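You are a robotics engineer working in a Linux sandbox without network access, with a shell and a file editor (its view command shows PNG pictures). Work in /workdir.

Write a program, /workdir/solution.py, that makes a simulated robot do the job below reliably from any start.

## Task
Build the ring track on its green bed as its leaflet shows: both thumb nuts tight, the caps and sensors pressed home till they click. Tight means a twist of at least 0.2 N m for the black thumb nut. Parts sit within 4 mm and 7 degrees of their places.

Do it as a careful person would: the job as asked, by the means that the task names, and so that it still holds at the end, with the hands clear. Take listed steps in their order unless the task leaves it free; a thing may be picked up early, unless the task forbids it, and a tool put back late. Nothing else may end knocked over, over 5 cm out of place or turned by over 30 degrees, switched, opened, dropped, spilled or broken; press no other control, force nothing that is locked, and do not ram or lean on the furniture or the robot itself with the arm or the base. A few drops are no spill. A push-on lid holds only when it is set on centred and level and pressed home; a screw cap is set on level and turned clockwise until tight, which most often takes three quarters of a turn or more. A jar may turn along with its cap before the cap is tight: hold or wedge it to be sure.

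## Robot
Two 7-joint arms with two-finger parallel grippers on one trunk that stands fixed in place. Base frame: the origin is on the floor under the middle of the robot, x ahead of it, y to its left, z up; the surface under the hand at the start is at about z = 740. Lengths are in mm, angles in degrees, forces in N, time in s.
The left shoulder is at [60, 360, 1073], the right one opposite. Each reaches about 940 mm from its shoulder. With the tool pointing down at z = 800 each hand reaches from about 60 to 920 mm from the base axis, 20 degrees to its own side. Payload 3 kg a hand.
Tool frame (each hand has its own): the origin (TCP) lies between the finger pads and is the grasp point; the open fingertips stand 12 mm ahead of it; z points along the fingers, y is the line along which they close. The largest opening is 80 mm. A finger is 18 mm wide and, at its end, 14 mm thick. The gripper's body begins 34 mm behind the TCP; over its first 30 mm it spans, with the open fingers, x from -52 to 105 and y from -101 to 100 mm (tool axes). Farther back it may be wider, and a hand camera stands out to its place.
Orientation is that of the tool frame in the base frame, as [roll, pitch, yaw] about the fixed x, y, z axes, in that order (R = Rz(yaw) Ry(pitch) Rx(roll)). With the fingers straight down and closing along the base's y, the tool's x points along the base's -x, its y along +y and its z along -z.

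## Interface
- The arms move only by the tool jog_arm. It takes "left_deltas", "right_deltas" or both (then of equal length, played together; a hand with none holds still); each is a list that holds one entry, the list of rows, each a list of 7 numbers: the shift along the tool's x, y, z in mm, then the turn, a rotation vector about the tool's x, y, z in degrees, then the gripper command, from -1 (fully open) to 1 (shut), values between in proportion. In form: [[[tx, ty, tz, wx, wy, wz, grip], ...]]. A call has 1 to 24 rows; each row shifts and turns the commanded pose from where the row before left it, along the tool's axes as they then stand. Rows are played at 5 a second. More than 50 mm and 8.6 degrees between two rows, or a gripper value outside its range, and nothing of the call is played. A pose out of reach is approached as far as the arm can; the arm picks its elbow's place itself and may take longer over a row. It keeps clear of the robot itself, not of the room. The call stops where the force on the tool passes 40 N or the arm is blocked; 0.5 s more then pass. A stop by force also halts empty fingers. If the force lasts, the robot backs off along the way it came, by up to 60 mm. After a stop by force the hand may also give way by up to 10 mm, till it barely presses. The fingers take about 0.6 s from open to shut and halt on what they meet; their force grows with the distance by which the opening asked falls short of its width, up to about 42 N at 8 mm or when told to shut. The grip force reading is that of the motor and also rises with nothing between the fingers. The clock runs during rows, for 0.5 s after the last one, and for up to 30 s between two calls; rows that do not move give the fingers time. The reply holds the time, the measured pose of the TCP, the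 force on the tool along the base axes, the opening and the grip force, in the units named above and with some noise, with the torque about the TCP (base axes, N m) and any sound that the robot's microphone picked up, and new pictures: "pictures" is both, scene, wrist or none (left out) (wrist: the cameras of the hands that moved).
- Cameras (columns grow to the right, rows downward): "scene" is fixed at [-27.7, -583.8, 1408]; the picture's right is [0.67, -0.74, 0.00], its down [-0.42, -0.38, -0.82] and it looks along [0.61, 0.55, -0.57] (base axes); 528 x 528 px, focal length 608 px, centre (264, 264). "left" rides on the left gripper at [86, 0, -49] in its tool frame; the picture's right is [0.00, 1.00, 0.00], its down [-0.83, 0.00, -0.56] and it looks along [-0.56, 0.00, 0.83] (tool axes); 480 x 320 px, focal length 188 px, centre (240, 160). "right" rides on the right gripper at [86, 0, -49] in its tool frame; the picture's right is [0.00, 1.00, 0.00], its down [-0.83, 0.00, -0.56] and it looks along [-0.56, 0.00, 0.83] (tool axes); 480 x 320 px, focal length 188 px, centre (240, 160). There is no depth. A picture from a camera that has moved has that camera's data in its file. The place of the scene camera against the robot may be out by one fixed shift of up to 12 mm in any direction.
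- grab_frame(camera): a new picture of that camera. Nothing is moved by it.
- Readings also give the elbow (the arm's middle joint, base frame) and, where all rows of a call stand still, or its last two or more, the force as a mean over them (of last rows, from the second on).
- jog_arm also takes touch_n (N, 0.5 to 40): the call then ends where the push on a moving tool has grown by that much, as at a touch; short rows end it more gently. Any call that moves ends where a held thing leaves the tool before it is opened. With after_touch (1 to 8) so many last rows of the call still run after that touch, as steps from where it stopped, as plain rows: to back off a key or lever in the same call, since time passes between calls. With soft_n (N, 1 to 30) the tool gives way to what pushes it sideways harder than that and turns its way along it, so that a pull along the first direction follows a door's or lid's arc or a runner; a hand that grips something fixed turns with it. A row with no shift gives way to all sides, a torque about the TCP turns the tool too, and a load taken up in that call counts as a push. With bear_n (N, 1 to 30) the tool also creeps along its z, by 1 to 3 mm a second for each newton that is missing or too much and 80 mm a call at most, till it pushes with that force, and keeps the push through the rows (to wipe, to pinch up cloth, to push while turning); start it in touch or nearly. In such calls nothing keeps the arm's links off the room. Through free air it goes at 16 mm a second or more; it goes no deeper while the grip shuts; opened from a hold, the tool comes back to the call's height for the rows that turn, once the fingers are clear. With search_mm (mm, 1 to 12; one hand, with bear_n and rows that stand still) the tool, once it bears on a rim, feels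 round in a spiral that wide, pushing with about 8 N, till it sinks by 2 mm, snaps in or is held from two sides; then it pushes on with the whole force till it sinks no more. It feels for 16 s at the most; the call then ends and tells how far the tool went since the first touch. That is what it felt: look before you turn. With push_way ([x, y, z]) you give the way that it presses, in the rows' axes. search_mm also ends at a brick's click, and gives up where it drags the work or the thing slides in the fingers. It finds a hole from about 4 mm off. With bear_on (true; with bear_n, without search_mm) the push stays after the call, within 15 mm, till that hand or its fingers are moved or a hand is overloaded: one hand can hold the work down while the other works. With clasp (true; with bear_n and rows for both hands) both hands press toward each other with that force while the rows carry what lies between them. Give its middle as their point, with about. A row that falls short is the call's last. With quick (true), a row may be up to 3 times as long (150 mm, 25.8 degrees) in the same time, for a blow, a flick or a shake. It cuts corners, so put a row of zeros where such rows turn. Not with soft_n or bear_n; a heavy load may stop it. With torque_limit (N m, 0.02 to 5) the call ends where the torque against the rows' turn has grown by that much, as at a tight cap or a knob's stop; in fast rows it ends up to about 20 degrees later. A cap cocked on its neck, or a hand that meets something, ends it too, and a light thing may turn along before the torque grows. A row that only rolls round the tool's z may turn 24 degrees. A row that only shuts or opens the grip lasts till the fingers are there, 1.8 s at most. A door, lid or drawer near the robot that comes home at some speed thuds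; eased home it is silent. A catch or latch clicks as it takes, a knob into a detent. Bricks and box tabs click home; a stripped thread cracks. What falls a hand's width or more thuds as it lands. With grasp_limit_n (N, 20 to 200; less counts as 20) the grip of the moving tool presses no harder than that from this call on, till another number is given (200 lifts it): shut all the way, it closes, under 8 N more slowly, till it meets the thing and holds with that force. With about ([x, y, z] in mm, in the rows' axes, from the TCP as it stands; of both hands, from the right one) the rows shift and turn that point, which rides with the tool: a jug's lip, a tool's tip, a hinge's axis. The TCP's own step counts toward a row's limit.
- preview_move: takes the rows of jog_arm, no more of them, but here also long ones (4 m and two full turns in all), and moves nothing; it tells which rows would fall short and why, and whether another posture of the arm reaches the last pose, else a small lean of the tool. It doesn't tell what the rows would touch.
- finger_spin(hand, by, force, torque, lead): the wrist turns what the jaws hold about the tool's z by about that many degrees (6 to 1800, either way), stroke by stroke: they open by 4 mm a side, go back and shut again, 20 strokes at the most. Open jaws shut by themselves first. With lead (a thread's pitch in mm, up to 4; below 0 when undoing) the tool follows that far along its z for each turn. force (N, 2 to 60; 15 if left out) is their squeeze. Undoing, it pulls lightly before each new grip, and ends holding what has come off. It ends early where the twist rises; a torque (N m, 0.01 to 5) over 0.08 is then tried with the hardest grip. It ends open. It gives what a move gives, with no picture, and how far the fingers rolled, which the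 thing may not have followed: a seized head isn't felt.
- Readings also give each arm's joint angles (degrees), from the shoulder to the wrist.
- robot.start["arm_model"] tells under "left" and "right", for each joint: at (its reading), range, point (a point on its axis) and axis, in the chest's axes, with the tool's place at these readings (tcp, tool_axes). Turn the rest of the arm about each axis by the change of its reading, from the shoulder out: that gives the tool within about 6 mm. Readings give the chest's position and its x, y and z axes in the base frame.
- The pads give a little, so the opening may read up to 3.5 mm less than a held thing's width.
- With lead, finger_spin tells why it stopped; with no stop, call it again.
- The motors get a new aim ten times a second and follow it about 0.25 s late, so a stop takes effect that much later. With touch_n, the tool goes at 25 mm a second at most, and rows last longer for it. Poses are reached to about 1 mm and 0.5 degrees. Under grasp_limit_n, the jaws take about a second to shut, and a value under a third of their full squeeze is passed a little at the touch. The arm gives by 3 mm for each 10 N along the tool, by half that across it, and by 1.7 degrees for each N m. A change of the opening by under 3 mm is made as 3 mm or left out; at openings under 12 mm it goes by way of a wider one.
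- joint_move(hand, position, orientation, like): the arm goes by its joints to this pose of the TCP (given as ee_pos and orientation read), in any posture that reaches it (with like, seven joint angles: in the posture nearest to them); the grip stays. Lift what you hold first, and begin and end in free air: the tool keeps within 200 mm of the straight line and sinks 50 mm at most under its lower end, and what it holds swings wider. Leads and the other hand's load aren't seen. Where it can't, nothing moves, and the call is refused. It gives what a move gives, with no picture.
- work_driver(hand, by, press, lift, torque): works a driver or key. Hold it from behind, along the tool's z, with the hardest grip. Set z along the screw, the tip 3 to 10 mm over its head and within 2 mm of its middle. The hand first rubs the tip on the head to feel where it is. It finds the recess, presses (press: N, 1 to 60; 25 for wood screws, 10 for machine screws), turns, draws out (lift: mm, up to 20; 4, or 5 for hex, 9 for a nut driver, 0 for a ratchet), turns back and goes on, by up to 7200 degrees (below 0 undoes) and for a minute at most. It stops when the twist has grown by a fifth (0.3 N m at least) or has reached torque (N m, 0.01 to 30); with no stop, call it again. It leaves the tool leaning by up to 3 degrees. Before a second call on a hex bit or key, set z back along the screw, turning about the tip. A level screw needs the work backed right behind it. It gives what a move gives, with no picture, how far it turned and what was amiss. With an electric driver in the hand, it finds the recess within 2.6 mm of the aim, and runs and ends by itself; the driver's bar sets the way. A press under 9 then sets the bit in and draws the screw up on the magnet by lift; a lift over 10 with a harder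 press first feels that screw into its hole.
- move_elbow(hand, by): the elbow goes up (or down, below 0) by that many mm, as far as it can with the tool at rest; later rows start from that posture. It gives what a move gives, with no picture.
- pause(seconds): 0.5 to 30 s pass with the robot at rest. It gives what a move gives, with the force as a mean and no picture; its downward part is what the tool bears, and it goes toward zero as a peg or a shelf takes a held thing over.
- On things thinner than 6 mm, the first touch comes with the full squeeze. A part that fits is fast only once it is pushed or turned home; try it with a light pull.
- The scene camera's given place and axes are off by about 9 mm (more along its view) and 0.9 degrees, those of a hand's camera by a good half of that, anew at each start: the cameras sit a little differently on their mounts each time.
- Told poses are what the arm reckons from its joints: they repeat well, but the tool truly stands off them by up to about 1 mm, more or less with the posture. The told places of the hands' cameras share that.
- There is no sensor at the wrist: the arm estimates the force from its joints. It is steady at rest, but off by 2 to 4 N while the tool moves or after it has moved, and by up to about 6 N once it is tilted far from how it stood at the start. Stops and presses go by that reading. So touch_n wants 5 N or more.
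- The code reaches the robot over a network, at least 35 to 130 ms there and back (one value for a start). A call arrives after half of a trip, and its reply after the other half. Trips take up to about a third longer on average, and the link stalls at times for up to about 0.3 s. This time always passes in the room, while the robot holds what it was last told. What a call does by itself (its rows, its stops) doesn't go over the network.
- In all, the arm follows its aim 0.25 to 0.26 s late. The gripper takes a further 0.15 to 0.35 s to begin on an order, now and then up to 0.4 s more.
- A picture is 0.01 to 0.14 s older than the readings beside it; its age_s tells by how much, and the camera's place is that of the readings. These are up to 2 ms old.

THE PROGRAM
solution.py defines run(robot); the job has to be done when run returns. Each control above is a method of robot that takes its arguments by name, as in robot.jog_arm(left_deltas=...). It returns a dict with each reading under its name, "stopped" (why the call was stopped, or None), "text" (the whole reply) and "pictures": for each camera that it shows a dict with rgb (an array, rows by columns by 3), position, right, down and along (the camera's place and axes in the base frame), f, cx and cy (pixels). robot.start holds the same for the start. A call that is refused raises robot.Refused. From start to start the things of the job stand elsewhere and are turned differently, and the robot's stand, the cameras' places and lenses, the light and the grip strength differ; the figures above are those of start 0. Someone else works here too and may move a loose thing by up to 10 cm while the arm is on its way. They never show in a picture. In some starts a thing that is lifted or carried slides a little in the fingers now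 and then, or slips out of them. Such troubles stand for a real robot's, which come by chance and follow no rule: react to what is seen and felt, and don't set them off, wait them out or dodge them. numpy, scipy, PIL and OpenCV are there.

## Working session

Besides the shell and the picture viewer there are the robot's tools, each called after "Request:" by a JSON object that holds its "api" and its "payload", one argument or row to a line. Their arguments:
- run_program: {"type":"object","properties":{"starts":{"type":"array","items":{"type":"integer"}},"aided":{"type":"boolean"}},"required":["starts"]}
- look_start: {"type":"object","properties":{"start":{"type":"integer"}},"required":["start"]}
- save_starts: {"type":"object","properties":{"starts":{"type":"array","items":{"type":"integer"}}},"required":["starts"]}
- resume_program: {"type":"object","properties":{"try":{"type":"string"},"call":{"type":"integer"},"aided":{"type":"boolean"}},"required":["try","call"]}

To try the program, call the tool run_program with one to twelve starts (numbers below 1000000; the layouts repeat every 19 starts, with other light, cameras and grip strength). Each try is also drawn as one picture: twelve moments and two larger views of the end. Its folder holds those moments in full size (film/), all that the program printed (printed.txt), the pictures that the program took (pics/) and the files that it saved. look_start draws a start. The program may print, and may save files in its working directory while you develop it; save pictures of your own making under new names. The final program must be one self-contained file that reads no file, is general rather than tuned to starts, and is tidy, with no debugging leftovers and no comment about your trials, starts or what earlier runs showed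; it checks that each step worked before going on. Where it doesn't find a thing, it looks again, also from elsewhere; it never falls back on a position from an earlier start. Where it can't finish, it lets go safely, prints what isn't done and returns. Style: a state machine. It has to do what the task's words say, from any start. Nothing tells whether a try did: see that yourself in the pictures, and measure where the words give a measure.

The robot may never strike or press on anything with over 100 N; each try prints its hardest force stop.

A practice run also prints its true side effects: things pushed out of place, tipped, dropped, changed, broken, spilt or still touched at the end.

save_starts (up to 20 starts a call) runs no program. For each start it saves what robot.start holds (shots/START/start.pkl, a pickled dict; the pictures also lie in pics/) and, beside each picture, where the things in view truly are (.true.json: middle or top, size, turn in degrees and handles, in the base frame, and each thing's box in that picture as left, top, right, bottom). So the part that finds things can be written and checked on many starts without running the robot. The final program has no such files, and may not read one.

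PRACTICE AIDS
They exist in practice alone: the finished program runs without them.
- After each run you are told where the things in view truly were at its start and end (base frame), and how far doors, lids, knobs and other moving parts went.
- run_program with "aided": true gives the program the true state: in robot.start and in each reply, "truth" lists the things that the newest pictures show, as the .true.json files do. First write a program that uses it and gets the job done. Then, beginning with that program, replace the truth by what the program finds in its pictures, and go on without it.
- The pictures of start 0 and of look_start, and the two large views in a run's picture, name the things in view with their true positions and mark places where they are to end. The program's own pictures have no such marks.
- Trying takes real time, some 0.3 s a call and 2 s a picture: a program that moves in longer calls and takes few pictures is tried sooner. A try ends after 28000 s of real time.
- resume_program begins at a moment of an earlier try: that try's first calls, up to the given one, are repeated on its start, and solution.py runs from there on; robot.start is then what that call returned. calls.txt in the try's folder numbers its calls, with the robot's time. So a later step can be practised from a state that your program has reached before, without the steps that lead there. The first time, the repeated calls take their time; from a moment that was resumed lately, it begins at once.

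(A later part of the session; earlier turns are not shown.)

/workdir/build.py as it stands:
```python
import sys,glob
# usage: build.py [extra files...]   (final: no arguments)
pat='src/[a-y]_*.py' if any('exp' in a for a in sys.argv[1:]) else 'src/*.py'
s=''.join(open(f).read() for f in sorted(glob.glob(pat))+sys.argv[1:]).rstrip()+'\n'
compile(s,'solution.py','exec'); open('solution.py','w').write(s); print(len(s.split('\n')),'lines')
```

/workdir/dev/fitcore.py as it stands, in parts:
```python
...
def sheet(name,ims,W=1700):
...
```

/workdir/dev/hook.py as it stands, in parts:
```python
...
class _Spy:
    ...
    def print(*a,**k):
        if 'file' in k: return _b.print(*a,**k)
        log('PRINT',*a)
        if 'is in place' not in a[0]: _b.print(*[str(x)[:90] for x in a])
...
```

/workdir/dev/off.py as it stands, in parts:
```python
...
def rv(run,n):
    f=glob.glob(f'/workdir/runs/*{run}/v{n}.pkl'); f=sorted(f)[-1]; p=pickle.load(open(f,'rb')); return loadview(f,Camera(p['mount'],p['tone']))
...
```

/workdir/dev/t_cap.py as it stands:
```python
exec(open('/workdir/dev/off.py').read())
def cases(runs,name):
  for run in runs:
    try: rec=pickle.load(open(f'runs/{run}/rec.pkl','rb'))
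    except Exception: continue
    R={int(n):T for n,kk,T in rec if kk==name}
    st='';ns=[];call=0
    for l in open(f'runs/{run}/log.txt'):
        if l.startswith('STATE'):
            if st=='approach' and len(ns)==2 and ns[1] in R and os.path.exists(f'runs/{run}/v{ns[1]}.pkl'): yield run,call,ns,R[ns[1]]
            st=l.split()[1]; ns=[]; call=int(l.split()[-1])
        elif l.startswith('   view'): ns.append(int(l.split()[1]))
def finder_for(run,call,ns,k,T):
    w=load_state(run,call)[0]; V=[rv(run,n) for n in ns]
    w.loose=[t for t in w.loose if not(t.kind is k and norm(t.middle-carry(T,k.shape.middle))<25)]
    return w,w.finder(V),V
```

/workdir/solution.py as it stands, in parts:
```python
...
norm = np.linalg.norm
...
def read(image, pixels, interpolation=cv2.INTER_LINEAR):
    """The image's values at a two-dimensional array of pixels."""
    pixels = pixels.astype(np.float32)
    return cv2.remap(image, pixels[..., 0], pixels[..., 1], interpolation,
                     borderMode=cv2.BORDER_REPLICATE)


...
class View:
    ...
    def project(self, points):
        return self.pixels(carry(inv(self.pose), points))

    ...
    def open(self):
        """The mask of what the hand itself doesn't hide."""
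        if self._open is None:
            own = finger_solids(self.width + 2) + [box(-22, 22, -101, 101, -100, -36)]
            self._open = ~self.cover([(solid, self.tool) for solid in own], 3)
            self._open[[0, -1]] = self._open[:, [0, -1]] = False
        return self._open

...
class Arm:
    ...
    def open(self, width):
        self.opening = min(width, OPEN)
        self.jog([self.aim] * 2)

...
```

```bash
cd /workdir && cp final_063.py solution.py; for d in runs/066_*; do echo $d; grep -E "INJECT|plan (cap|sensor)|found (cap|sensor)|follow (cap|sensor)|PRINT|Error" $d/log.txt | grep -v "^   #" | awk '/^follow/{printf "%s ", $3; next}{print substr($0,1,130)}' | head -90; done
```

```text
runs/066_start224
PRINT The coil is in place.
PRINT The left spring is in place.
PRINT The right spring is in place.
PRINT The left weight is in place.
PRINT The right weight is in place.
INJECT turn cap 0.999999999853339
0.71 0.70 0.36 0.19 found cap[ 311. -128.    9.] tilt90 missing [] clutter 2s
plan cap [ 191. -126.    6.] final right cost 3.1 leans 0 0 [ 0.   0.  13.5]  0s
0.72 0.76 0.58 PRINT The left cap is in place.
plan cap [ 311. -128.    9.] ASIDE to [ 310.  -128.4] right cost 32.1 leans 45 30 [-7.9  0.   5. ]  1s
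0.71 0.69 0.59 0.20 found cap[ 309. -119.    6.] tilt0 missing [] clutter 2s
plan cap [ 309. -119.    6.] final right cost 2.7 leans 0 0 [ 0.  -0.  13.5]  0s
0.68 0.74 0.56 PRINT The right cap is in place.
PRINT The carrier is in place.
PRINT The chute is in place.
PRINT The rail is in place.
PRINT The left nut is in place.
PRINT The right nut is in place.
PRINT The stop is in place.
INJECT turn sensor 2.617348099752349e-05
0.71 0.61 0.57 0.00 found sensor[322. -16.   8.] tilt90 missing [] clutter 4s
INJECT turn sensor -5.8008885718689606e-05
0.76 0.72 0.52 0.00 found sensor[292. -19.   8.] tilt90 missing [] clutter 6s
INJECT turn sensor -6.354307690057204e-05
0.77 0.78 0.55 0.00 found sensor[268. -19.   8.] tilt90 missing [] clutter 6s
plan sensor [268. -19.   8.] final right cost 14.1 leans 30 60 [ 8.6 -0.  24. ]  0s
0.66 0.69 0.32 PRINT The left sensor is in place.
plan sensor [  -8. -141.    8.] ASIDE to [  -8.3 -145.7] right cost 8.9 leans 0 0 [-5.5  0.  10. ]  7s
0.69 0.64 0.39 0.19 found sensor[   2. -159.    8.] tilt90 missing [] clutter 4s
plan sensor [   2. -159.    8.] final right cost 16.3 leans 30 60 [ 8.6 -0.  24. ]  0s
0.63 0.62 0.32 PRINT The right sensor is in place.
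PRINT The ring track is built.
runs/066_start239
PRINT The coil is in place.
PRINT The left spring is in place.
PRINT The right spring is in place.
PRINT The left weight is in place.
PRINT The right weight is in place.
INJECT turn cap 0.9999999992294898
0.62 0.64 0.39 0.08 found cap[ 409. -139.    9.] tilt90 missing [] clutter [  51. -127.] 9s
INJECT turn cap 0.9999999995538452
0.62 0.65 0.37 0.19 found cap[290. -93.   9.] tilt90 missing [] clutter 2s
INJECT turn cap 0.00018022154460526905
0.72 0.76 0.54 PRINT lift: the left arm was stopped: stopped in row 4 (left hand): the held thing left the tool; the commanded pose is now the me
0.22 found cap[298. -75.   6.] tilt180 missing [] clutter 2s
INJECT over reached cap -0.9999999997774521
plan cap [298. -75.   6.] ASIDE to [295.3 -77. ] right cost 33.4 leans 30 45 [-0. -0. -4.]  3s
0.70 0.62 0.47 0.14 found cap[294. -82.   9.] tilt90 missing [] clutter 2s
plan cap [ 409. -139.    9.] ASIDE to [  91.6 -150. ] left cost 26.6 leans 30 45 [-7.8 -0.   5. ]  1s
0.42 0.39 0.26 0.00 found cap[294. -82.   9.] tilt90 missing ['cap'] clutter 1s
-0.00 found cap[  49. -130.    9.] tilt90 missing [] clutter 3s
plan cap [294. -82.   9.] ASIDE to [ 241.6 -130. ] left cost 32.9 leans 30 45 [ 7.8 -0.   5. ]  1s
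0.43 0.43 0.69 plan cap [295. -80.   9.] ASIDE to [ 241.6 -130. ] left cost 27.3 leans 30 45 [-7.8  0.   5. ]  1s
0.61 0.67 0.55 -0.00 found cap[ 244. -130.    6.] tilt0 missing [] clutter 1s
plan cap [ 244. -130.    6.] final left cost 3.1 leans 0 0 [-0.   0.  13.5]  0s
0.68 0.67 0.54 PRINT The left cap is in place.
plan cap [  49. -130.    9.] ASIDE to [  53.2 -124.5] left cost 13.3 leans 0 0 [4.7 0.  5. ]  6s
0.65 0.67 0.52 0.03 found cap[  50. -128.    9.] tilt90 missing [] clutter 4s
plan cap [  50. -128.    9.] ASIDE to [ 118.4 -140. ] right cost 27.0 leans 30 45 [ 7.8 -0.   5. ]  1s
0.61 0.59 0.53 0.09 found cap[ 118. -141.    6.] tilt0 missing [] clutter 1s
plan cap [ 118. -141.    6.] final right cost 4.2 leans 0 0 [-0.   0.  13.5]  0s
0.66 0.66 0.48 PRINT The right cap is in place.
PRINT The carrier is in place.
PRINT The chute is in place.
PRINT The rail is in place.
PRINT The left nut is in place.
PRINT The right nut is in place.
PRINT The stop is in place.
plan sensor [379.   1.   8.] final left cost 16.9 leans 30 60 [-8.6 -0.  24. ]  1s
0.59 0.48 0.34 PRINT carry: the left arm was stopped: stopped in row 6 (left hand): the held thing left the tool; the commanded pose is now the m
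0.00 found sensor[419. -52.   8.] tilt90 missing [] clutter 1s
plan sensor [154. 137.   8.] ASIDE to [275.7   1.8] right cost 13.0 leans 10 5 [-6.   3.5 16.5]  8s
0.70 0.60 0.42 0.00 found sensor[289.  11.   8.] tilt90 missing [] clutter 3s
plan sensor [289.  11.   8.] final right cost 17.5 leans 30 60 [ 8.6  0.  24. ]  0s
0.52 0.45 0.22 PRINT The left sensor is in place.
plan sensor [419. -52.   8.] ASIDE to [308.2 -64.3] right cost 18.7 leans 0 0 [-1.4 -5.3 16.5]  5s
0.73 plan sensor [419. -53.   8.] ASIDE to [308.2 -64.3] right cost 16.1 leans 0 0 [ 2.4  7.8 16.5]  28s
0.75 0.73 0.47 0.12 found sensor[298. -54.   8.] tilt90 missing [] clutter 2s
plan sensor [298. -54.   8.] final left cost 15.3 leans 30 60 [ 8.6 -0.  24. ]  0s
0.57 0.50 0.25 PRINT The right sensor is in place.
PRINT The ring track is built.
```

```bash
cd /workdir && python build.py && cmp solution.py cand_066.py && python dev/lint.py && diff final_063.py solution.py; python - <<'E'
exec(open('/workdir/dev/t_cap.py').read())
L=open('runs/066_start239/log.txt').read().split('\n'); i=[j for j,l in enumerate(L) if 'over reached' in l][0]
ns=[int(l.split()[1]) for l in L[i:i+30] if l.startswith('   view')][:2]
ims=[]
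for n in ns:
    v=rv('066_start239',n); T=[t for t in v.truth if t['name']=='weight cap']; print(n,T)
    t=min(T,key=lambda t:norm(t['centre']-v.tool[:3,3])); u=v.project(np.array(t['centre'])).astype(int)
    im=v.rgb[max(u[1]-35,0):u[1]+35,max(u[0]-35,0):u[0]+35,::-1]; ims.append(cv2.resize((255*(im/255.)**.55).astype(np.uint8)[::-1,::-1],None,fx=4,fy=4))
sheet('over',ims)
E
```

```text
2351 lines
lines>110: []
375c375
<     Kind("sensor", SENSOR, "orange", spins(15), [ON_SIDE, UPRIGHT],
---
>     Kind("sensor", SENSOR, "orange", spins(15), [ON_SIDE, UPRIGHT, OVER],
780c780,781
<         return (share + self.likeness(views, kind, at(x))) / 2, at(x)
---
>         doubt = 0.15 * wrong_end(views, at(x)) if kind.name == "cap" else 0
>         return (share + self.likeness(views, kind, at(x))) / 2 - doubt, at(x)
883a885,893
>     def rivals(self, thing, pose, spread):
>         """Other poses that may be taken for that one from afar, each after how sure it is."""
>         if thing.strayed:
>             spot = shift(*thing.middle[:2], thing.corners[:, 2].min()) @ turn(z=heading(pose[:3, 0]))
>             yield self.settle_anyhow(thing.kind, spot)
>         if thing.kind.name in ("cap", "sensor"):
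>             middle = shift(*thing.kind.shape.middle)
>             yield self.follow(thing.kind, pose @ middle @ OVER @ inv(middle), spread)
> 
900a911,925
> def wrong_end(views, pose):
>     """The share of the views in which a cap's near end looks like its other one.
> 
>     Only its foot has a hole, and that is darker than the face round it."""
>     votes = []
>     for view in views:
>         facing = unit(carry(inv(pose), view.pose[:3, 3]) - CAP.middle)[2]
>         if abs(facing) > 0.5:
>             rings = np.array([hole(circle(width), CAP.middle[2] * (1 + np.sign(facing))).high
>                               for width in (4, 11.6)])
>             inner, outer = np.median(read(view.tones, view.project(carry(pose, rings)))[..., 0], 1)
>             votes.append((outer - inner > 0.35) == (facing > 0))
>     return sum(votes) / max(len(votes), 1)
> 
> 
2044,2047c2069,2071
<             if thing.strayed and len(views) > 1:
<                 spot = shift(*thing.middle[:2], thing.corners[:, 2].min()) @ turn(z=heading(pose[:3, 0]))
<                 other = finder.settle_anyhow(thing.kind, spot)
<                 sure, pose = other if other[0] > sure + 0.03 else (sure, pose)
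---
>             if len(views) > 1:
>                 for other in finder.rivals(thing, pose, spread):
>                     sure, pose = other if other[0] > sure + 0.03 else (sure, pose)
86 [{'name': 'weight cap', 'centre': [415.0, 90.0, 749.0], 'size': [18.0, 18.0, 13.0], 'yaw': 28.0, 'tilt': 88, 'foot_top_z': [736.0, 762.0]}, {'name': 'weight cap', 'centre': [471.0, -158.0, 746.0], 'size': [18.0, 18.0, 13.0], 'yaw': -29.0, 'tilt': 180, 'foot_top_z': [740.0, 753.0]}]
87 [{'name': 'weight cap', 'centre': [415.0, 90.0, 749.0], 'size': [18.0, 18.0, 13.0], 'yaw': 28.0, 'tilt': 88, 'foot_top_z': [736.0, 762.0]}, {'name': 'weight cap', 'centre': [471.0, -158.0, 746.0], 'size': [18.0, 18.0, 13.0], 'yaw': -29.0, 'tilt': 180, 'foot_top_z': [740.0, 753.0]}]
```

View /workdir/v/over.png

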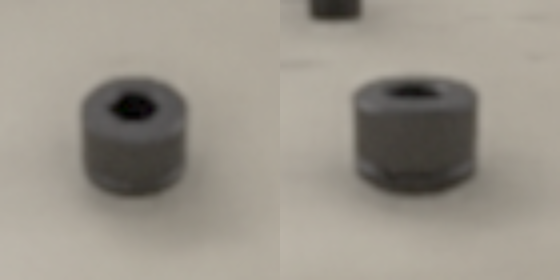

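Request:
{"api": "run_program", "payload": {
  "starts": [233,234,235,236,237,238,240,241,243,244,245,246]
}}

```text
start 233: the program ran to its end; ended at 1248 s after 500 calls; force stops 0; side effects: none; picture: runs/067_start233/film.png
truly, at the start (base frame, mm): leaf spring middle [524.0, -36.0, 780.0], turned -90.0 degrees; leaf spring middle [572.0, -40.0, 780.0], turned -90.0 degrees; magnet coil middle [645.0, -85.0, 760.0], turned -20.0 degrees; balance weight middle [578.0, -188.0, 749.0], turned 89.0 degrees; balance weight middle [714.0, 144.0, 749.0], turned -24.0 degrees; track carrier middle [496.0, 112.0, 768.0], turned -111.0 degrees; ring chute middle [567.0, 329.0, 750.0], turned 23.0 degrees; cover rail middle [579.0, 455.0, 744.0], turned -177.0 degrees; end stop middle [548.0, -103.0, 747.0], turned -150.0 degrees; weight cap middle [459.0, -108.0, 746.0], turned -109.0 degrees; weight cap middle [736.0, -178.0, 746.0], turned 7.0 degrees; black thumb nut middle [682.0, 57.0, 749.0], turned -75.0 degrees; black thumb nut middle [632.0, -187.0, 749.0], turned 138.0 degrees; ring sensor middle [717.0, -9.0, 748.0], turned 135.0 degrees; ring sensor middle [714.0, -61.0, 748.0], turned 17.0 degrees; roller cap middle [529.0, -267.0, 746.0], turned -90.0 degrees
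truly, at the end (base frame, mm): leaf spring middle [594.0, 87.0, 797.0], turned -90.0 degrees; leaf spring middle [594.0, 193.0, 797.0], turned -90.0 degrees; magnet coil middle [594.0, 140.0, 780.0], turned -90.0 degrees; balance weight middle [594.0, 46.0, 769.0], turned 13.0 degrees; balance weight middle [594.0, 234.0, 769.0], turned 34.0 degrees; track carrier middle [595.0, 132.0, 843.0], turned -90.0 degrees; ring chute middle [594.0, 130.0, 854.0], turned -90.0 degrees; cover rail middle [594.0, 139.0, 858.0], turned -90.0 degrees; end stop middle [594.0, 32.0, 860.0], turned -90.0 degrees; weight cap middle [594.0, 234.0, 786.0], turned -138.0 degrees; weight cap middle [594.0, 46.0, 786.0], turned 68.0 degrees; black thumb nut middle [604.0, 168.0, 871.0], turned 87.0 degrees; black thumb nut middle [605.0, 96.0, 871.0], turned 155.0 degrees; ring sensor middle [587.0, 218.0, 871.0], turned 24.0 degrees; ring sensor middle [586.0, 61.0, 871.0], turned -72.0 degrees; thrust washer middle [459.0, -414.0, 744.0], turned -90.0 degrees
The coil is in place.
The left spring is in place.
The right spring is in place.
The left weight is in place.
The right weight is in place.
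The left cap is in place.
The right cap is in place.
The carrier is in place.
The chute is in place.
The rail is in place.
The left nut is in place.
The right nut is in place.
The stop is in place.
The left sensor is in place.
The right sensor is in place.
The ring track is built.

start 234: the program ran to its end; ended at 1217 s after 488 calls; force stops 0; side effects: none; picture: runs/067_start234/film.png
truly, at the start (base frame, mm): leaf spring middle [474.0, -136.0, 780.0], turned -90.0 degrees; leaf spring middle [522.0, -140.0, 780.0], turned -90.0 degrees; magnet coil middle [393.0, -149.0, 760.0], turned 26.0 degrees; balance weight middle [384.0, -229.0, 749.0], turned 129.0 degrees; balance weight middle [622.0, -100.0, 749.0], turned 9.0 degrees; track carrier middle [435.0, 214.0, 768.0], turned -13.0 degrees; ring chute middle [545.0, 294.0, 750.0], turned -1.0 degrees; cover rail middle [574.0, 357.0, 744.0], turned 0.0 degrees; end stop middle [655.0, -222.0, 747.0], turned -70.0 degrees; weight cap middle [643.0, -23.0, 746.0], turned 142.0 degrees; weight cap middle [377.0, 104.0, 746.0], turned -108.0 degrees; black thumb nut middle [761.0, -225.0, 749.0], turned -80.0 degrees; black thumb nut middle [401.0, 33.0, 749.0], turned 73.0 degrees; ring sensor middle [459.0, 108.0, 748.0], turned -133.0 degrees; ring sensor middle [424.0, -69.0, 748.0], turned 47.0 degrees; roller cap middle [479.0, -367.0, 746.0], turned -90.0 degrees
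truly, at the end (base frame, mm): leaf spring middle [544.0, -13.0, 797.0], turned -90.0 degrees; leaf spring middle [544.0, 93.0, 797.0], turned -90.0 degrees; magnet coil middle [544.0, 40.0, 780.0], turned 90.0 degrees; balance weight middle [544.0, 134.0, 769.0], turned 174.0 degrees; balance weight middle [544.0, -54.0, 769.0], turned 39.0 degrees; track carrier middle [545.0, 32.0, 843.0], turned -90.0 degrees; ring chute middle [545.0, 29.0, 854.0], turned -90.0 degrees; cover rail middle [545.0, 38.0, 858.0], turned -90.0 degrees; end stop middle [545.0, -68.0, 860.0], turned 90.0 degrees; weight cap middle [544.0, -54.0, 786.0], turned -177.0 degrees; weight cap middle [544.0, 134.0, 786.0], turned -136.0 degrees; black thumb nut middle [555.0, -4.0, 871.0], turned -129.0 degrees; black thumb nut middle [555.0, 68.0, 871.0], turned 101.0 degrees; ring sensor middle [537.0, -40.0, 871.0], turned -40.0 degrees; ring sensor middle [537.0, 117.0, 871.0], turned 75.0 degrees; ring track leaflet middle [790.0, 46.0, 873.0], turned -87.0 degrees
The coil is in place.
The left spring is in place.
The right spring is in place.
The left weight is in place.
The right weight is in place.
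The left cap is in place.
The right cap is in place.
The carrier is in place.
The chute is in place.
The rail is in place.
The left nut is in place.
The right nut is in place.
The stop is in place.
The left sensor is in place.
The right sensor is in place.
The ring track is built.

start 235: the program ran to its end; ended at 1234 s after 479 calls; force stops 1, the hardest at 40 N; side effects: none; picture: runs/067_start235/film.png
truly, at the start (base frame, mm): leaf spring middle [574.0, -186.0, 780.0], turned -90.0 degrees; leaf spring middle [622.0, -190.0, 780.0], turned -90.0 degrees; magnet coil middle [562.0, -6.0, 760.0], turned 61.0 degrees; balance weight middle [722.0, -23.0, 749.0], turned 39.0 degrees; balance weight middle [592.0, -323.0, 749.0], turned -75.0 degrees; track carrier middle [680.0, 159.0, 768.0], turned 166.0 degrees; ring chute middle [725.0, 244.0, 750.0], turned -179.0 degrees; cover rail middle [653.0, 310.0, 744.0], turned -3.0 degrees; end stop middle [504.0, -318.0, 747.0], turned -38.0 degrees; weight cap middle [503.0, -151.0, 746.0], turned -107.0 degrees; weight cap middle [512.0, -100.0, 746.0], turned 57.0 degrees; black thumb nut middle [700.0, -227.0, 749.0], turned 174.0 degrees; black thumb nut middle [479.0, -195.0, 749.0], turned 79.0 degrees; ring sensor middle [611.0, -399.0, 748.0], turned 92.0 degrees; ring sensor middle [695.0, -393.0, 748.0], turned 79.0 degrees; bending roller middle [509.0, -427.0, 747.0], turned -90.0 degrees
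truly, at the end (base frame, mm): leaf spring middle [644.0, -63.0, 797.0], turned -90.0 degrees; leaf spring middle [644.0, 43.0, 797.0], turned -90.0 degrees; magnet coil middle [644.0, -10.0, 780.0], turned -180.0 degrees; balance weight middle [644.0, -104.0, 769.0], turned -36.0 degrees; balance weight middle [644.0, 84.0, 769.0], turned 33.0 degrees; track carrier middle [645.0, -18.0, 843.0], turned -90.0 degrees; ring chute middle [645.0, -21.0, 854.0], turned -89.0 degrees; cover rail middle [644.0, -12.0, 858.0], turned -90.0 degrees; end stop middle [645.0, -117.0, 860.0], turned 90.0 degrees; weight cap middle [644.0, -104.0, 786.0], turned -47.0 degrees; weight cap middle [644.0, 84.0, 786.0], turned 25.0 degrees; black thumb nut middle [655.0, -54.0, 871.0], turned 103.0 degrees; black thumb nut middle [655.0, 18.0, 871.0], turned 117.0 degrees; ring sensor middle [636.0, -90.0, 871.0], turned -105.0 degrees; ring sensor middle [636.0, 67.0, 871.0], turned 150.0 degrees; ring track leaflet middle [906.0, -10.0, 873.0], turned -90.0 degrees
The coil is in place.
The left spring is in place.
The right spring is in place.
The left weight is in place.
The right weight is in place.
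The left cap is in place.
The right cap is in place.
The carrier is in place.
The chute is in place.
The rail is in place.
The left nut is in place.
The right nut is in place.
The stop is in place.
The left sensor is in place.
The right sensor is in place.
The ring track is built.

start 236: the program ran to its end; ended at 1321 s after 531 calls; force stops 1, the hardest at 40 N; side effects: none; picture: runs/067_start236/film.png
truly, at the start (base frame, mm): leaf spring middle [424.0, -136.0, 780.0], turned -90.0 degrees; leaf spring middle [472.0, -140.0, 780.0], turned -90.0 degrees; magnet coil middle [593.0, -256.0, 760.0], turned 138.0 degrees; balance weight middle [450.0, -190.0, 749.0], turned -92.0 degrees; balance weight middle [322.0, 101.0, 749.0], turned -61.0 degrees; track carrier middle [594.0, 64.0, 768.0], turned -114.0 degrees; ring chute middle [512.0, 244.0, 750.0], turned 32.0 degrees; cover rail middle [490.0, 364.0, 744.0], turned 0.0 degrees; end stop middle [367.0, 31.0, 747.0], turned -20.0 degrees; weight cap middle [307.0, -52.0, 746.0], turned -9.0 degrees; weight cap middle [366.0, -238.0, 746.0], turned 25.0 degrees; black thumb nut middle [568.0, -77.0, 749.0], turned -15.0 degrees; black thumb nut middle [544.0, -183.0, 749.0], turned 24.0 degrees; ring sensor middle [301.0, -209.0, 748.0], turned -25.0 degrees; ring sensor middle [602.0, -330.0, 748.0], turned 83.0 degrees; ring track leaflet middle [756.0, 40.0, 873.0], turned -90.0 degrees
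truly, at the end (base frame, mm): leaf spring middle [494.0, -13.0, 797.0], turned -90.0 degrees; leaf spring middle [494.0, 93.0, 797.0], turned -90.0 degrees; magnet coil middle [494.0, 40.0, 780.0], turned -180.0 degrees; balance weight middle [494.0, -54.0, 769.0], turned -120.0 degrees; balance weight middle [494.0, 134.0, 769.0], turned -48.0 degrees; track carrier middle [495.0, 32.0, 843.0], turned -90.0 degrees; ring chute middle [495.0, 30.0, 854.0], turned -91.0 degrees; cover rail middle [495.0, 39.0, 858.0], turned -91.0 degrees; end stop middle [494.0, -68.0, 860.0], turned -91.0 degrees; weight cap middle [494.0, -54.0, 786.0], turned 22.0 degrees; weight cap middle [494.0, 134.0, 786.0], turned 12.0 degrees; black thumb nut middle [505.0, -4.0, 871.0], turned -176.0 degrees; black thumb nut middle [505.0, 68.0, 871.0], turned 107.0 degrees; ring sensor middle [488.0, 118.0, 871.0], turned -135.0 degrees; ring sensor middle [486.0, -39.0, 871.0], turned -91.0 degrees; wire clamp middle [359.0, -437.0, 748.0], turned -90.0 degrees
The coil is in place.
The left spring is in place.
The right spring is in place.
The left weight is in place.
The right weight is in place.
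The left cap is in place.
The right cap is in place.
The carrier is in place.
The chute is in place.
The rail is in place.
The left nut is in place.
The right nut is in place.
lift: the left arm was stopped: stopped in row 3 (left hand): the held thing left the tool; the commanded pose is now the measured one
The stop is in place.
The left sensor is in place.
The right sensor is in place.
The ring track is built.

start 237: the program ran to its end; ended at 1203 s after 482 calls; force stops 0; side effects: none; picture: runs/067_start237/film.png
truly, at the start (base frame, mm): leaf spring middle [574.0, -86.0, 780.0], turned -90.0 degrees; leaf spring middle [622.0, -90.0, 780.0], turned -90.0 degrees; magnet coil middle [508.0, -77.0, 760.0], turned 49.0 degrees; balance weight middle [756.0, 81.0, 749.0], turned 87.0 degrees; balance weight middle [722.0, 12.0, 749.0], turned -74.0 degrees; track carrier middle [490.0, 111.0, 768.0], turned 103.0 degrees; ring chute middle [591.0, 277.0, 750.0], turned -10.0 degrees; cover rail middle [619.0, 393.0, 744.0], turned -19.0 degrees; end stop middle [584.0, -26.0, 747.0], turned 42.0 degrees; weight cap middle [461.0, -153.0, 746.0], turned 123.0 degrees; weight cap middle [703.0, -129.0, 746.0], turned 81.0 degrees; black thumb nut middle [625.0, -290.0, 749.0], turned 145.0 degrees; black thumb nut middle [759.0, -90.0, 749.0], turned 121.0 degrees; ring sensor middle [707.0, -195.0, 748.0], turned 13.0 degrees; ring sensor middle [760.0, 182.0, 748.0], turned 76.0 degrees; roller cap middle [631.0, -207.0, 746.0], turned -80.0 degrees
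truly, at the end (base frame, mm): leaf spring middle [644.0, 143.0, 797.0], turned -90.0 degrees; leaf spring middle [644.0, 37.0, 797.0], turned -90.0 degrees; magnet coil middle [644.0, 90.0, 780.0], turned 0.0 degrees; balance weight middle [644.0, -4.0, 769.0], turned 131.0 degrees; balance weight middle [644.0, 184.0, 769.0], turned -27.0 degrees; track carrier middle [644.0, 82.0, 843.0], turned -89.0 degrees; ring chute middle [644.0, 80.0, 854.0], turned -89.0 degrees; cover rail middle [644.0, 89.0, 858.0], turned -89.0 degrees; end stop middle [645.0, -17.0, 861.0], turned 90.0 degrees; weight cap middle [644.0, 184.0, 786.0], turned 109.0 degrees; weight cap middle [644.0, -4.0, 786.0], turned 68.0 degrees; black thumb nut middle [654.0, 118.0, 871.0], turned 155.0 degrees; black thumb nut middle [654.0, 46.0, 871.0], turned 142.0 degrees; ring sensor middle [635.0, 167.0, 871.0], turned 109.0 degrees; ring sensor middle [637.0, 10.0, 871.0], turned -42.0 degrees; roller cap middle [631.0, -207.0, 746.0], turned -80.0 degrees
The coil is in place.
The left spring is in place.
The right spring is in place.
The left weight is in place.
The right weight is in place.
The left cap is in place.
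The right cap is in place.
The carrier is in place.
The chute is in place.
The rail is in place.
The left nut is in place.
The right nut is in place.
The stop is in place.
The left sensor is in place.
The right sensor is in place.
The ring track is built.

start 238: the program ran to its end; ended at 1170 s after 451 calls; force stops 0; side effects: none; picture: runs/067_start238/film.png
truly, at the start (base frame, mm): leaf spring middle [424.0, -136.0, 780.0], turned -90.0 degrees; leaf spring middle [472.0, -140.0, 780.0], turned -90.0 degrees; magnet coil middle [402.0, 104.0, 760.0], turned 88.0 degrees; balance weight middle [320.0, 98.0, 749.0], turned -59.0 degrees; balance weight middle [586.0, 27.0, 749.0], turned -32.0 degrees; track carrier middle [472.0, 212.0, 768.0], turned 2.0 degrees; ring chute middle [510.0, 292.0, 750.0], turned -3.0 degrees; cover rail middle [482.0, 367.0, 744.0], turned 1.0 degrees; end stop middle [432.0, -89.0, 747.0], turned 77.0 degrees; weight cap middle [616.0, 86.0, 746.0], turned -21.0 degrees; weight cap middle [434.0, -281.0, 746.0], turned 110.0 degrees; black thumb nut middle [588.0, -318.0, 749.0], turned 108.0 degrees; black thumb nut middle [602.0, -210.0, 749.0], turned -92.0 degrees; ring sensor middle [343.0, -101.0, 748.0], turned 28.0 degrees; ring sensor middle [369.0, -280.0, 748.0], turned -79.0 degrees; wire former middle [534.0, -426.0, 751.0], turned -90.0 degrees
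truly, at the end (base frame, mm): leaf spring middle [494.0, -13.0, 797.0], turned -90.0 degrees; leaf spring middle [494.0, 93.0, 797.0], turned -90.0 degrees; magnet coil middle [494.0, 40.0, 780.0], turned 90.0 degrees; balance weight middle [494.0, 134.0, 769.0], turned 13.0 degrees; balance weight middle [494.0, -54.0, 769.0], turned -125.0 degrees; track carrier middle [494.0, 32.0, 843.0], turned -90.0 degrees; ring chute middle [494.0, 30.0, 854.0], turned -90.0 degrees; cover rail middle [494.0, 39.0, 858.0], turned -90.0 degrees; end stop middle [495.0, -68.0, 860.0], turned 90.0 degrees; weight cap middle [494.0, 134.0, 786.0], turned -94.0 degrees; weight cap middle [494.0, -54.0, 786.0], turned 171.0 degrees; black thumb nut middle [504.0, 68.0, 871.0], turned 132.0 degrees; black thumb nut middle [504.0, -4.0, 871.0], turned -92.0 degrees; ring sensor middle [486.0, -39.0, 871.0], turned -91.0 degrees; ring sensor middle [486.0, 117.0, 871.0], turned -135.0 degrees; wire clamp middle [359.0, -437.0, 748.0], turned -90.0 degrees
The coil is in place.
The left spring is in place.
The right spring is in place.
The left weight is in place.
The right weight is in place.
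The left cap is in place.
The right cap is in place.
The carrier is in place.
The chute is in place.
The rail is in place.
The left nut is in place.
The right nut is in place.
The stop is in place.
The left sensor is in place.
The right sensor is in place.
The ring track is built.

start 240: the program ran to its end; ended at 1149 s after 457 calls; force stops 0; side effects: none; picture: runs/067_start240/film.png
truly, at the start (base frame, mm): leaf spring middle [524.0, -136.0, 780.0], turned -90.0 degrees; leaf spring middle [572.0, -140.0, 780.0], turned -90.0 degrees; magnet coil middle [429.0, -130.0, 760.0], turned -126.0 degrees; balance weight middle [447.0, -200.0, 749.0], turned 101.0 degrees; balance weight middle [691.0, 45.0, 749.0], turned 176.0 degrees; track carrier middle [482.0, 14.0, 768.0], turned -76.0 degrees; ring chute middle [495.0, 251.0, 750.0], turned -148.0 degrees; cover rail middle [648.0, 291.0, 744.0], turned -84.0 degrees; end stop middle [544.0, -312.0, 747.0], turned 52.0 degrees; weight cap middle [737.0, -199.0, 746.0], turned -25.0 degrees; weight cap middle [720.0, -260.0, 746.0], turned -144.0 degrees; black thumb nut middle [724.0, -103.0, 749.0], turned 161.0 degrees; black thumb nut middle [670.0, -97.0, 749.0], turned 37.0 degrees; ring sensor middle [503.0, -238.0, 748.0], turned -170.0 degrees; ring sensor middle [455.0, -280.0, 748.0], turned -178.0 degrees; roller cap middle [529.0, -367.0, 746.0], turned -90.0 degrees
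truly, at the end (base frame, mm): leaf spring middle [594.0, -13.0, 797.0], turned -90.0 degrees; leaf spring middle [594.0, 93.0, 797.0], turned -90.0 degrees; magnet coil middle [594.0, 40.0, 780.0], turned -90.0 degrees; balance weight middle [594.0, 134.0, 769.0], turned -155.0 degrees; balance weight middle [594.0, -54.0, 769.0], turned -79.0 degrees; track carrier middle [594.0, 32.0, 843.0], turned -90.0 degrees; ring chute middle [594.0, 29.0, 854.0], turned -90.0 degrees; cover rail middle [594.0, 39.0, 858.0], turned -90.0 degrees; end stop middle [595.0, -68.0, 860.0], turned 90.0 degrees; weight cap middle [594.0, -54.0, 786.0], turned 50.0 degrees; weight cap middle [594.0, 134.0, 786.0], turned -100.0 degrees; black thumb nut middle [604.0, 68.0, 871.0], turned 178.0 degrees; black thumb nut middle [604.0, -4.0, 871.0], turned -18.0 degrees; ring sensor middle [586.0, -40.0, 871.0], turned -75.0 degrees; ring sensor middle [585.0, 117.0, 871.0], turned 150.0 degrees; ring track leaflet middle [856.0, 40.0, 873.0], turned -90.0 degrees
The coil is in place.
The left spring is in place.
The right spring is in place.
The left weight is in place.
The right weight is in place.
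The left cap is in place.
The right cap is in place.
The carrier is in place.
The chute is in place.
The rail is in place.
The left nut is in place.
The right nut is in place.
The stop is in place.
The left sensor is in place.
The right sensor is in place.
The ring track is built.

start 241: the program ran to its end; ended at 1281 s after 493 calls; force stops 0; side effects: none; picture: runs/067_start241/film.png
truly, at the start (base frame, mm): leaf spring middle [574.0, -86.0, 780.0], turned -90.0 degrees; leaf spring middle [622.0, -90.0, 780.0], turned -90.0 degrees; magnet coil middle [480.0, -122.0, 760.0], turned -123.0 degrees; balance weight middle [528.0, 99.0, 749.0], turned -98.0 degrees; balance weight middle [534.0, 25.0, 749.0], turned 128.0 degrees; track carrier middle [545.0, 212.0, 768.0], turned 151.0 degrees; ring chute middle [616.0, 333.0, 750.0], turned -12.0 degrees; cover rail middle [610.0, 415.0, 744.0], turned 1.0 degrees; end stop middle [714.0, 0.0, 747.0], turned 7.0 degrees; weight cap middle [638.0, -262.0, 746.0], turned 126.0 degrees; weight cap middle [760.0, -49.0, 746.0], turned 79.0 degrees; black thumb nut middle [591.0, -162.0, 749.0], turned 164.0 degrees; black thumb nut middle [645.0, -144.0, 749.0], turned -137.0 degrees; ring sensor middle [736.0, 238.0, 748.0], turned 116.0 degrees; ring sensor middle [776.0, -138.0, 748.0], turned 40.0 degrees; roller cap middle [579.0, -317.0, 746.0], turned -90.0 degrees
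truly, at the end (base frame, mm): leaf spring middle [644.0, 143.0, 797.0], turned -90.0 degrees; leaf spring middle [644.0, 37.0, 797.0], turned -90.0 degrees; magnet coil middle [644.0, 90.0, 780.0], turned -180.0 degrees; balance weight middle [644.0, -4.0, 769.0], turned -157.0 degrees; balance weight middle [644.0, 184.0, 769.0], turned 50.0 degrees; track carrier middle [644.0, 82.0, 843.0], turned -90.0 degrees; ring chute middle [644.0, 80.0, 854.0], turned -91.0 degrees; cover rail middle [644.0, 89.0, 858.0], turned -90.0 degrees; end stop middle [643.0, -17.0, 860.0], turned 89.0 degrees; weight cap middle [644.0, 184.0, 786.0], turned 128.0 degrees; weight cap middle [644.0, -4.0, 786.0], turned 126.0 degrees; black thumb nut middle [654.0, 118.0, 871.0], turned -177.0 degrees; black thumb nut middle [654.0, 46.0, 871.0], turned 163.0 degrees; ring sensor middle [636.0, 10.0, 871.0], turned -69.0 degrees; ring sensor middle [636.0, 167.0, 871.0], turned 165.0 degrees; wire clamp middle [509.0, -387.0, 748.0], turned -90.0 degrees
The coil is in place.
The left spring is in place.
The right spring is in place.
The left weight is in place.
The right weight is in place.
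The left cap is in place.
The right cap is in place.
The carrier is in place.
The chute is in place.
The rail is in place.
The left nut is in place.
The right nut is in place.
The stop is in place.
The left sensor is in place.
The right sensor is in place.
The ring track is built.

start 243: the program ran to its end; ended at 1210 s after 467 calls; force stops 0; side effects: none; picture: runs/067_start243/film.png
truly, at the start (base frame, mm): leaf spring middle [574.0, -186.0, 780.0], turned -90.0 degrees; leaf spring middle [622.0, -190.0, 780.0], turned -90.0 degrees; magnet coil middle [562.0, 8.0, 760.0], turned -167.0 degrees; balance weight middle [681.0, -290.0, 749.0], turned 84.0 degrees; balance weight middle [580.0, -257.0, 749.0], turned 117.0 degrees; track carrier middle [667.0, 156.0, 768.0], turned -164.0 degrees; ring chute middle [644.0, 233.0, 750.0], turned 0.0 degrees; cover rail middle [636.0, 300.0, 744.0], turned 4.0 degrees; end stop middle [502.0, -52.0, 747.0], turned 82.0 degrees; weight cap middle [518.0, -200.0, 746.0], turned -165.0 degrees; weight cap middle [534.0, -367.0, 746.0], turned 170.0 degrees; black thumb nut middle [559.0, -71.0, 749.0], turned -114.0 degrees; black thumb nut middle [740.0, -116.0, 749.0], turned 132.0 degrees; ring sensor middle [628.0, -368.0, 748.0], turned 10.0 degrees; ring sensor middle [503.0, -2.0, 748.0], turned 146.0 degrees; bending roller middle [509.0, -427.0, 747.0], turned -90.0 degrees
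truly, at the end (base frame, mm): leaf spring middle [644.0, -63.0, 797.0], turned -90.0 degrees; leaf spring middle [644.0, 43.0, 797.0], turned -90.0 degrees; magnet coil middle [644.0, -10.0, 780.0], turned -90.0 degrees; balance weight middle [644.0, 84.0, 769.0], turned 131.0 degrees; balance weight middle [644.0, -104.0, 769.0], turned 0.0 degrees; track carrier middle [644.0, -18.0, 843.0], turned -90.0 degrees; ring chute middle [644.0, -21.0, 854.0], turned -90.0 degrees; cover rail middle [644.0, -12.0, 858.0], turned -90.0 degrees; end stop middle [643.0, -118.0, 860.0], turned 90.0 degrees; weight cap middle [644.0, 84.0, 786.0], turned 154.0 degrees; weight cap middle [644.0, -104.0, 786.0], turned -131.0 degrees; black thumb nut middle [654.0, 18.0, 871.0], turned -114.0 degrees; black thumb nut middle [654.0, -54.0, 871.0], turned 1.0 degrees; ring sensor middle [636.0, 67.0, 871.0], turned 151.0 degrees; ring sensor middle [636.0, -90.0, 871.0], turned -64.0 degrees; ring track leaflet middle [906.0, -10.0, 873.0], turned -90.0 degrees
The coil is in place.
The left spring is in place.
The right spring is in place.
The left weight is in place.
The right weight is in place.
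The left cap is in place.
The right cap is in place.
The carrier is in place.
The chute is in place.
The rail is in place.
The left nut is in place.
The right nut is in place.
The stop is in place.
The left sensor is in place.
The right sensor is in place.
The ring track is built.

start 244: the program ran to its end; ended at 1215 s after 472 calls; force stops 0; side effects: none; picture: runs/067_start244/film.png
truly, at the start (base frame, mm): leaf spring middle [524.0, -136.0, 780.0], turned -90.0 degrees; leaf spring middle [572.0, -140.0, 780.0], turned -90.0 degrees; magnet coil middle [612.0, -225.0, 760.0], turned 172.0 degrees; balance weight middle [805.0, -279.0, 749.0], turned 119.0 degrees; balance weight middle [420.0, 9.0, 749.0], turned 7.0 degrees; track carrier middle [440.0, 160.0, 768.0], turned 107.0 degrees; ring chute middle [569.0, 294.0, 750.0], turned 0.0 degrees; cover rail middle [611.0, 360.0, 744.0], turned 4.0 degrees; end stop middle [748.0, -244.0, 747.0], turned 9.0 degrees; weight cap middle [492.0, 14.0, 746.0], turned 36.0 degrees; weight cap middle [764.0, -195.0, 746.0], turned 97.0 degrees; black thumb nut middle [553.0, -279.0, 749.0], turned 114.0 degrees; black thumb nut middle [512.0, 67.0, 749.0], turned 164.0 degrees; ring sensor middle [716.0, -115.0, 748.0], turned 62.0 degrees; ring sensor middle [400.0, -279.0, 748.0], turned -107.0 degrees; roller cap middle [529.0, -367.0, 746.0], turned -90.0 degrees
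truly, at the end (base frame, mm): leaf spring middle [594.0, -13.0, 797.0], turned -90.0 degrees; leaf spring middle [594.0, 93.0, 797.0], turned -90.0 degrees; magnet coil middle [594.0, 40.0, 780.0], turned -90.0 degrees; balance weight middle [594.0, -54.0, 769.0], turned -81.0 degrees; balance weight middle [594.0, 134.0, 769.0], turned 83.0 degrees; track carrier middle [594.0, 32.0, 843.0], turned -90.0 degrees; ring chute middle [594.0, 30.0, 854.0], turned -90.0 degrees; cover rail middle [595.0, 39.0, 858.0], turned -90.0 degrees; end stop middle [593.0, -67.0, 861.0], turned 89.0 degrees; weight cap middle [594.0, 134.0, 786.0], turned -9.0 degrees; weight cap middle [594.0, -54.0, 786.0], turned 139.0 degrees; black thumb nut middle [604.0, -4.0, 871.0], turned 121.0 degrees; black thumb nut middle [605.0, 68.0, 871.0], turned 159.0 degrees; ring sensor middle [586.0, -40.0, 871.0], turned -91.0 degrees; ring sensor middle [587.0, 117.0, 871.0], turned -135.0 degrees; wire clamp middle [459.0, -437.0, 748.0], turned -90.0 degrees
The coil is in place.
The left spring is in place.
The right spring is in place.
The left weight is in place.
The right weight is in place.
The left cap is in place.
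The right cap is in place.
The carrier is in place.
The chute is in place.
The rail is in place.
The left nut is in place.
The right nut is in place.
The stop is in place.
The left sensor is in place.
The right sensor is in place.
The ring track is built.

start 245: the program ran to its end; ended at 1298 s after 526 calls; force stops 0; side effects: none; picture: runs/067_start245/film.png
truly, at the start (base frame, mm): leaf spring middle [574.0, -186.0, 780.0], turned -90.0 degrees; leaf spring middle [622.0, -190.0, 780.0], turned -90.0 degrees; magnet coil middle [488.0, -20.0, 760.0], turned -137.0 degrees; balance weight middle [746.0, -59.0, 749.0], turned 112.0 degrees; balance weight middle [754.0, -179.0, 749.0], turned 0.0 degrees; track carrier middle [635.0, 152.0, 768.0], turned -15.0 degrees; ring chute middle [665.0, 237.0, 750.0], turned -4.0 degrees; cover rail middle [634.0, 311.0, 744.0], turned 2.0 degrees; end stop middle [782.0, -422.0, 747.0], turned -86.0 degrees; weight cap middle [470.0, -236.0, 746.0], turned 146.0 degrees; weight cap middle [527.0, -156.0, 746.0], turned 164.0 degrees; black thumb nut middle [751.0, 70.0, 749.0], turned 161.0 degrees; black thumb nut middle [513.0, -290.0, 749.0], turned -144.0 degrees; ring sensor middle [606.0, -327.0, 748.0], turned 115.0 degrees; ring sensor middle [629.0, -288.0, 748.0], turned -117.0 degrees; bending roller middle [509.0, -427.0, 747.0], turned -90.0 degrees
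truly, at the end (base frame, mm): leaf spring middle [644.0, -63.0, 797.0], turned -90.0 degrees; leaf spring middle [644.0, 43.0, 797.0], turned -90.0 degrees; magnet coil middle [644.0, -10.0, 780.0], turned -90.0 degrees; balance weight middle [644.0, -104.0, 769.0], turned -112.0 degrees; balance weight middle [644.0, 84.0, 769.0], turned 59.0 degrees; track carrier middle [644.0, -18.0, 843.0], turned -90.0 degrees; ring chute middle [644.0, -21.0, 854.0], turned -90.0 degrees; cover rail middle [644.0, -12.0, 858.0], turned -90.0 degrees; end stop middle [645.0, -118.0, 860.0], turned 90.0 degrees; weight cap middle [644.0, -104.0, 786.0], turned -154.0 degrees; weight cap middle [644.0, 84.0, 786.0], turned 132.0 degrees; black thumb nut middle [654.0, 18.0, 871.0], turned -54.0 degrees; black thumb nut middle [654.0, -54.0, 871.0], turned -108.0 degrees; ring sensor middle [636.0, -90.0, 871.0], turned 60.0 degrees; ring sensor middle [636.0, 67.0, 871.0], turned -124.0 degrees; bending roller middle [509.0, -427.0, 747.0], turned -90.0 degrees
The coil is in place.
The left spring is in place.
The right spring is in place.
The left weight is in place.
The right weight is in place.
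The left cap is in place.
The right cap is in place.
The carrier is in place.
The chute is in place.
The rail is in place.
The left nut is in place.
The right nut is in place.
The stop is in place.
The left sensor is in place.
The right sensor is in place.
The ring track is built.

start 246: the program ran to its end; ended at 1244 s after 501 calls; force stops 0; side effects: none; picture: runs/067_start246/film.png
truly, at the start (base frame, mm): leaf spring middle [474.0, -186.0, 780.0], turned -90.0 degrees; leaf spring middle [522.0, -190.0, 780.0], turned -90.0 degrees; magnet coil middle [400.0, -233.0, 760.0], turned 7.0 degrees; balance weight middle [434.0, -19.0, 749.0], turned -131.0 degrees; balance weight middle [584.0, -233.0, 749.0], turned 54.0 degrees; track carrier middle [414.0, 71.0, 768.0], turned 168.0 degrees; ring chute middle [453.0, 185.0, 750.0], turned -2.0 degrees; cover rail middle [525.0, 304.0, 744.0], turned 5.0 degrees; end stop middle [665.0, -339.0, 747.0], turned -87.0 degrees; weight cap middle [382.0, -2.0, 746.0], turned -77.0 degrees; weight cap middle [477.0, -382.0, 746.0], turned 99.0 degrees; black thumb nut middle [458.0, -231.0, 749.0], turned -104.0 degrees; black thumb nut middle [522.0, -351.0, 749.0], turned 34.0 degrees; ring sensor middle [574.0, 122.0, 748.0], turned 98.0 degrees; ring sensor middle [412.0, -325.0, 748.0], turned -18.0 degrees; ring track leaflet middle [806.0, -10.0, 873.0], turned -90.0 degrees
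truly, at the end (base frame, mm): leaf spring middle [544.0, -63.0, 797.0], turned -90.0 degrees; leaf spring middle [544.0, 43.0, 797.0], turned -90.0 degrees; magnet coil middle [544.0, -10.0, 780.0], turned 90.0 degrees; balance weight middle [544.0, -104.0, 769.0], turned 139.0 degrees; balance weight middle [544.0, 84.0, 769.0], turned 23.0 degrees; track carrier middle [544.0, -18.0, 843.0], turned -90.0 degrees; ring chute middle [544.0, -20.0, 854.0], turned -90.0 degrees; cover rail middle [545.0, -10.0, 858.0], turned -90.0 degrees; end stop middle [544.0, -117.0, 860.0], turned -90.0 degrees; weight cap middle [544.0, 84.0, 786.0], turned -64.0 degrees; weight cap middle [544.0, -104.0, 786.0], turned 103.0 degrees; black thumb nut middle [554.0, -54.0, 871.0], turned -79.0 degrees; black thumb nut middle [554.0, 18.0, 871.0], turned 42.0 degrees; ring sensor middle [536.0, -89.0, 871.0], turned -108.0 degrees; ring sensor middle [537.0, 68.0, 871.0], turned 60.0 degrees; ring track leaflet middle [806.0, -10.0, 873.0], turned -90.0 degrees
The coil is in place.
The left spring is in place.
The right spring is in place.
The left weight is in place.
The right weight is in place.
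The left cap is in place.
The right cap is in place.
The carrier is in place.
The chute is in place.
The rail is in place.
The left nut is in place.
The right nut is in place.
The stop is in place.
The left sensor is in place.
The right sensor is in place.
The ring track is built.
```

```bash
cd /workdir && cmp solution.py cand_066.py && cp solution.py final_067.py && rm -rf src_067 && cp -r src src_067 && echo saved
```

```text
saved
```

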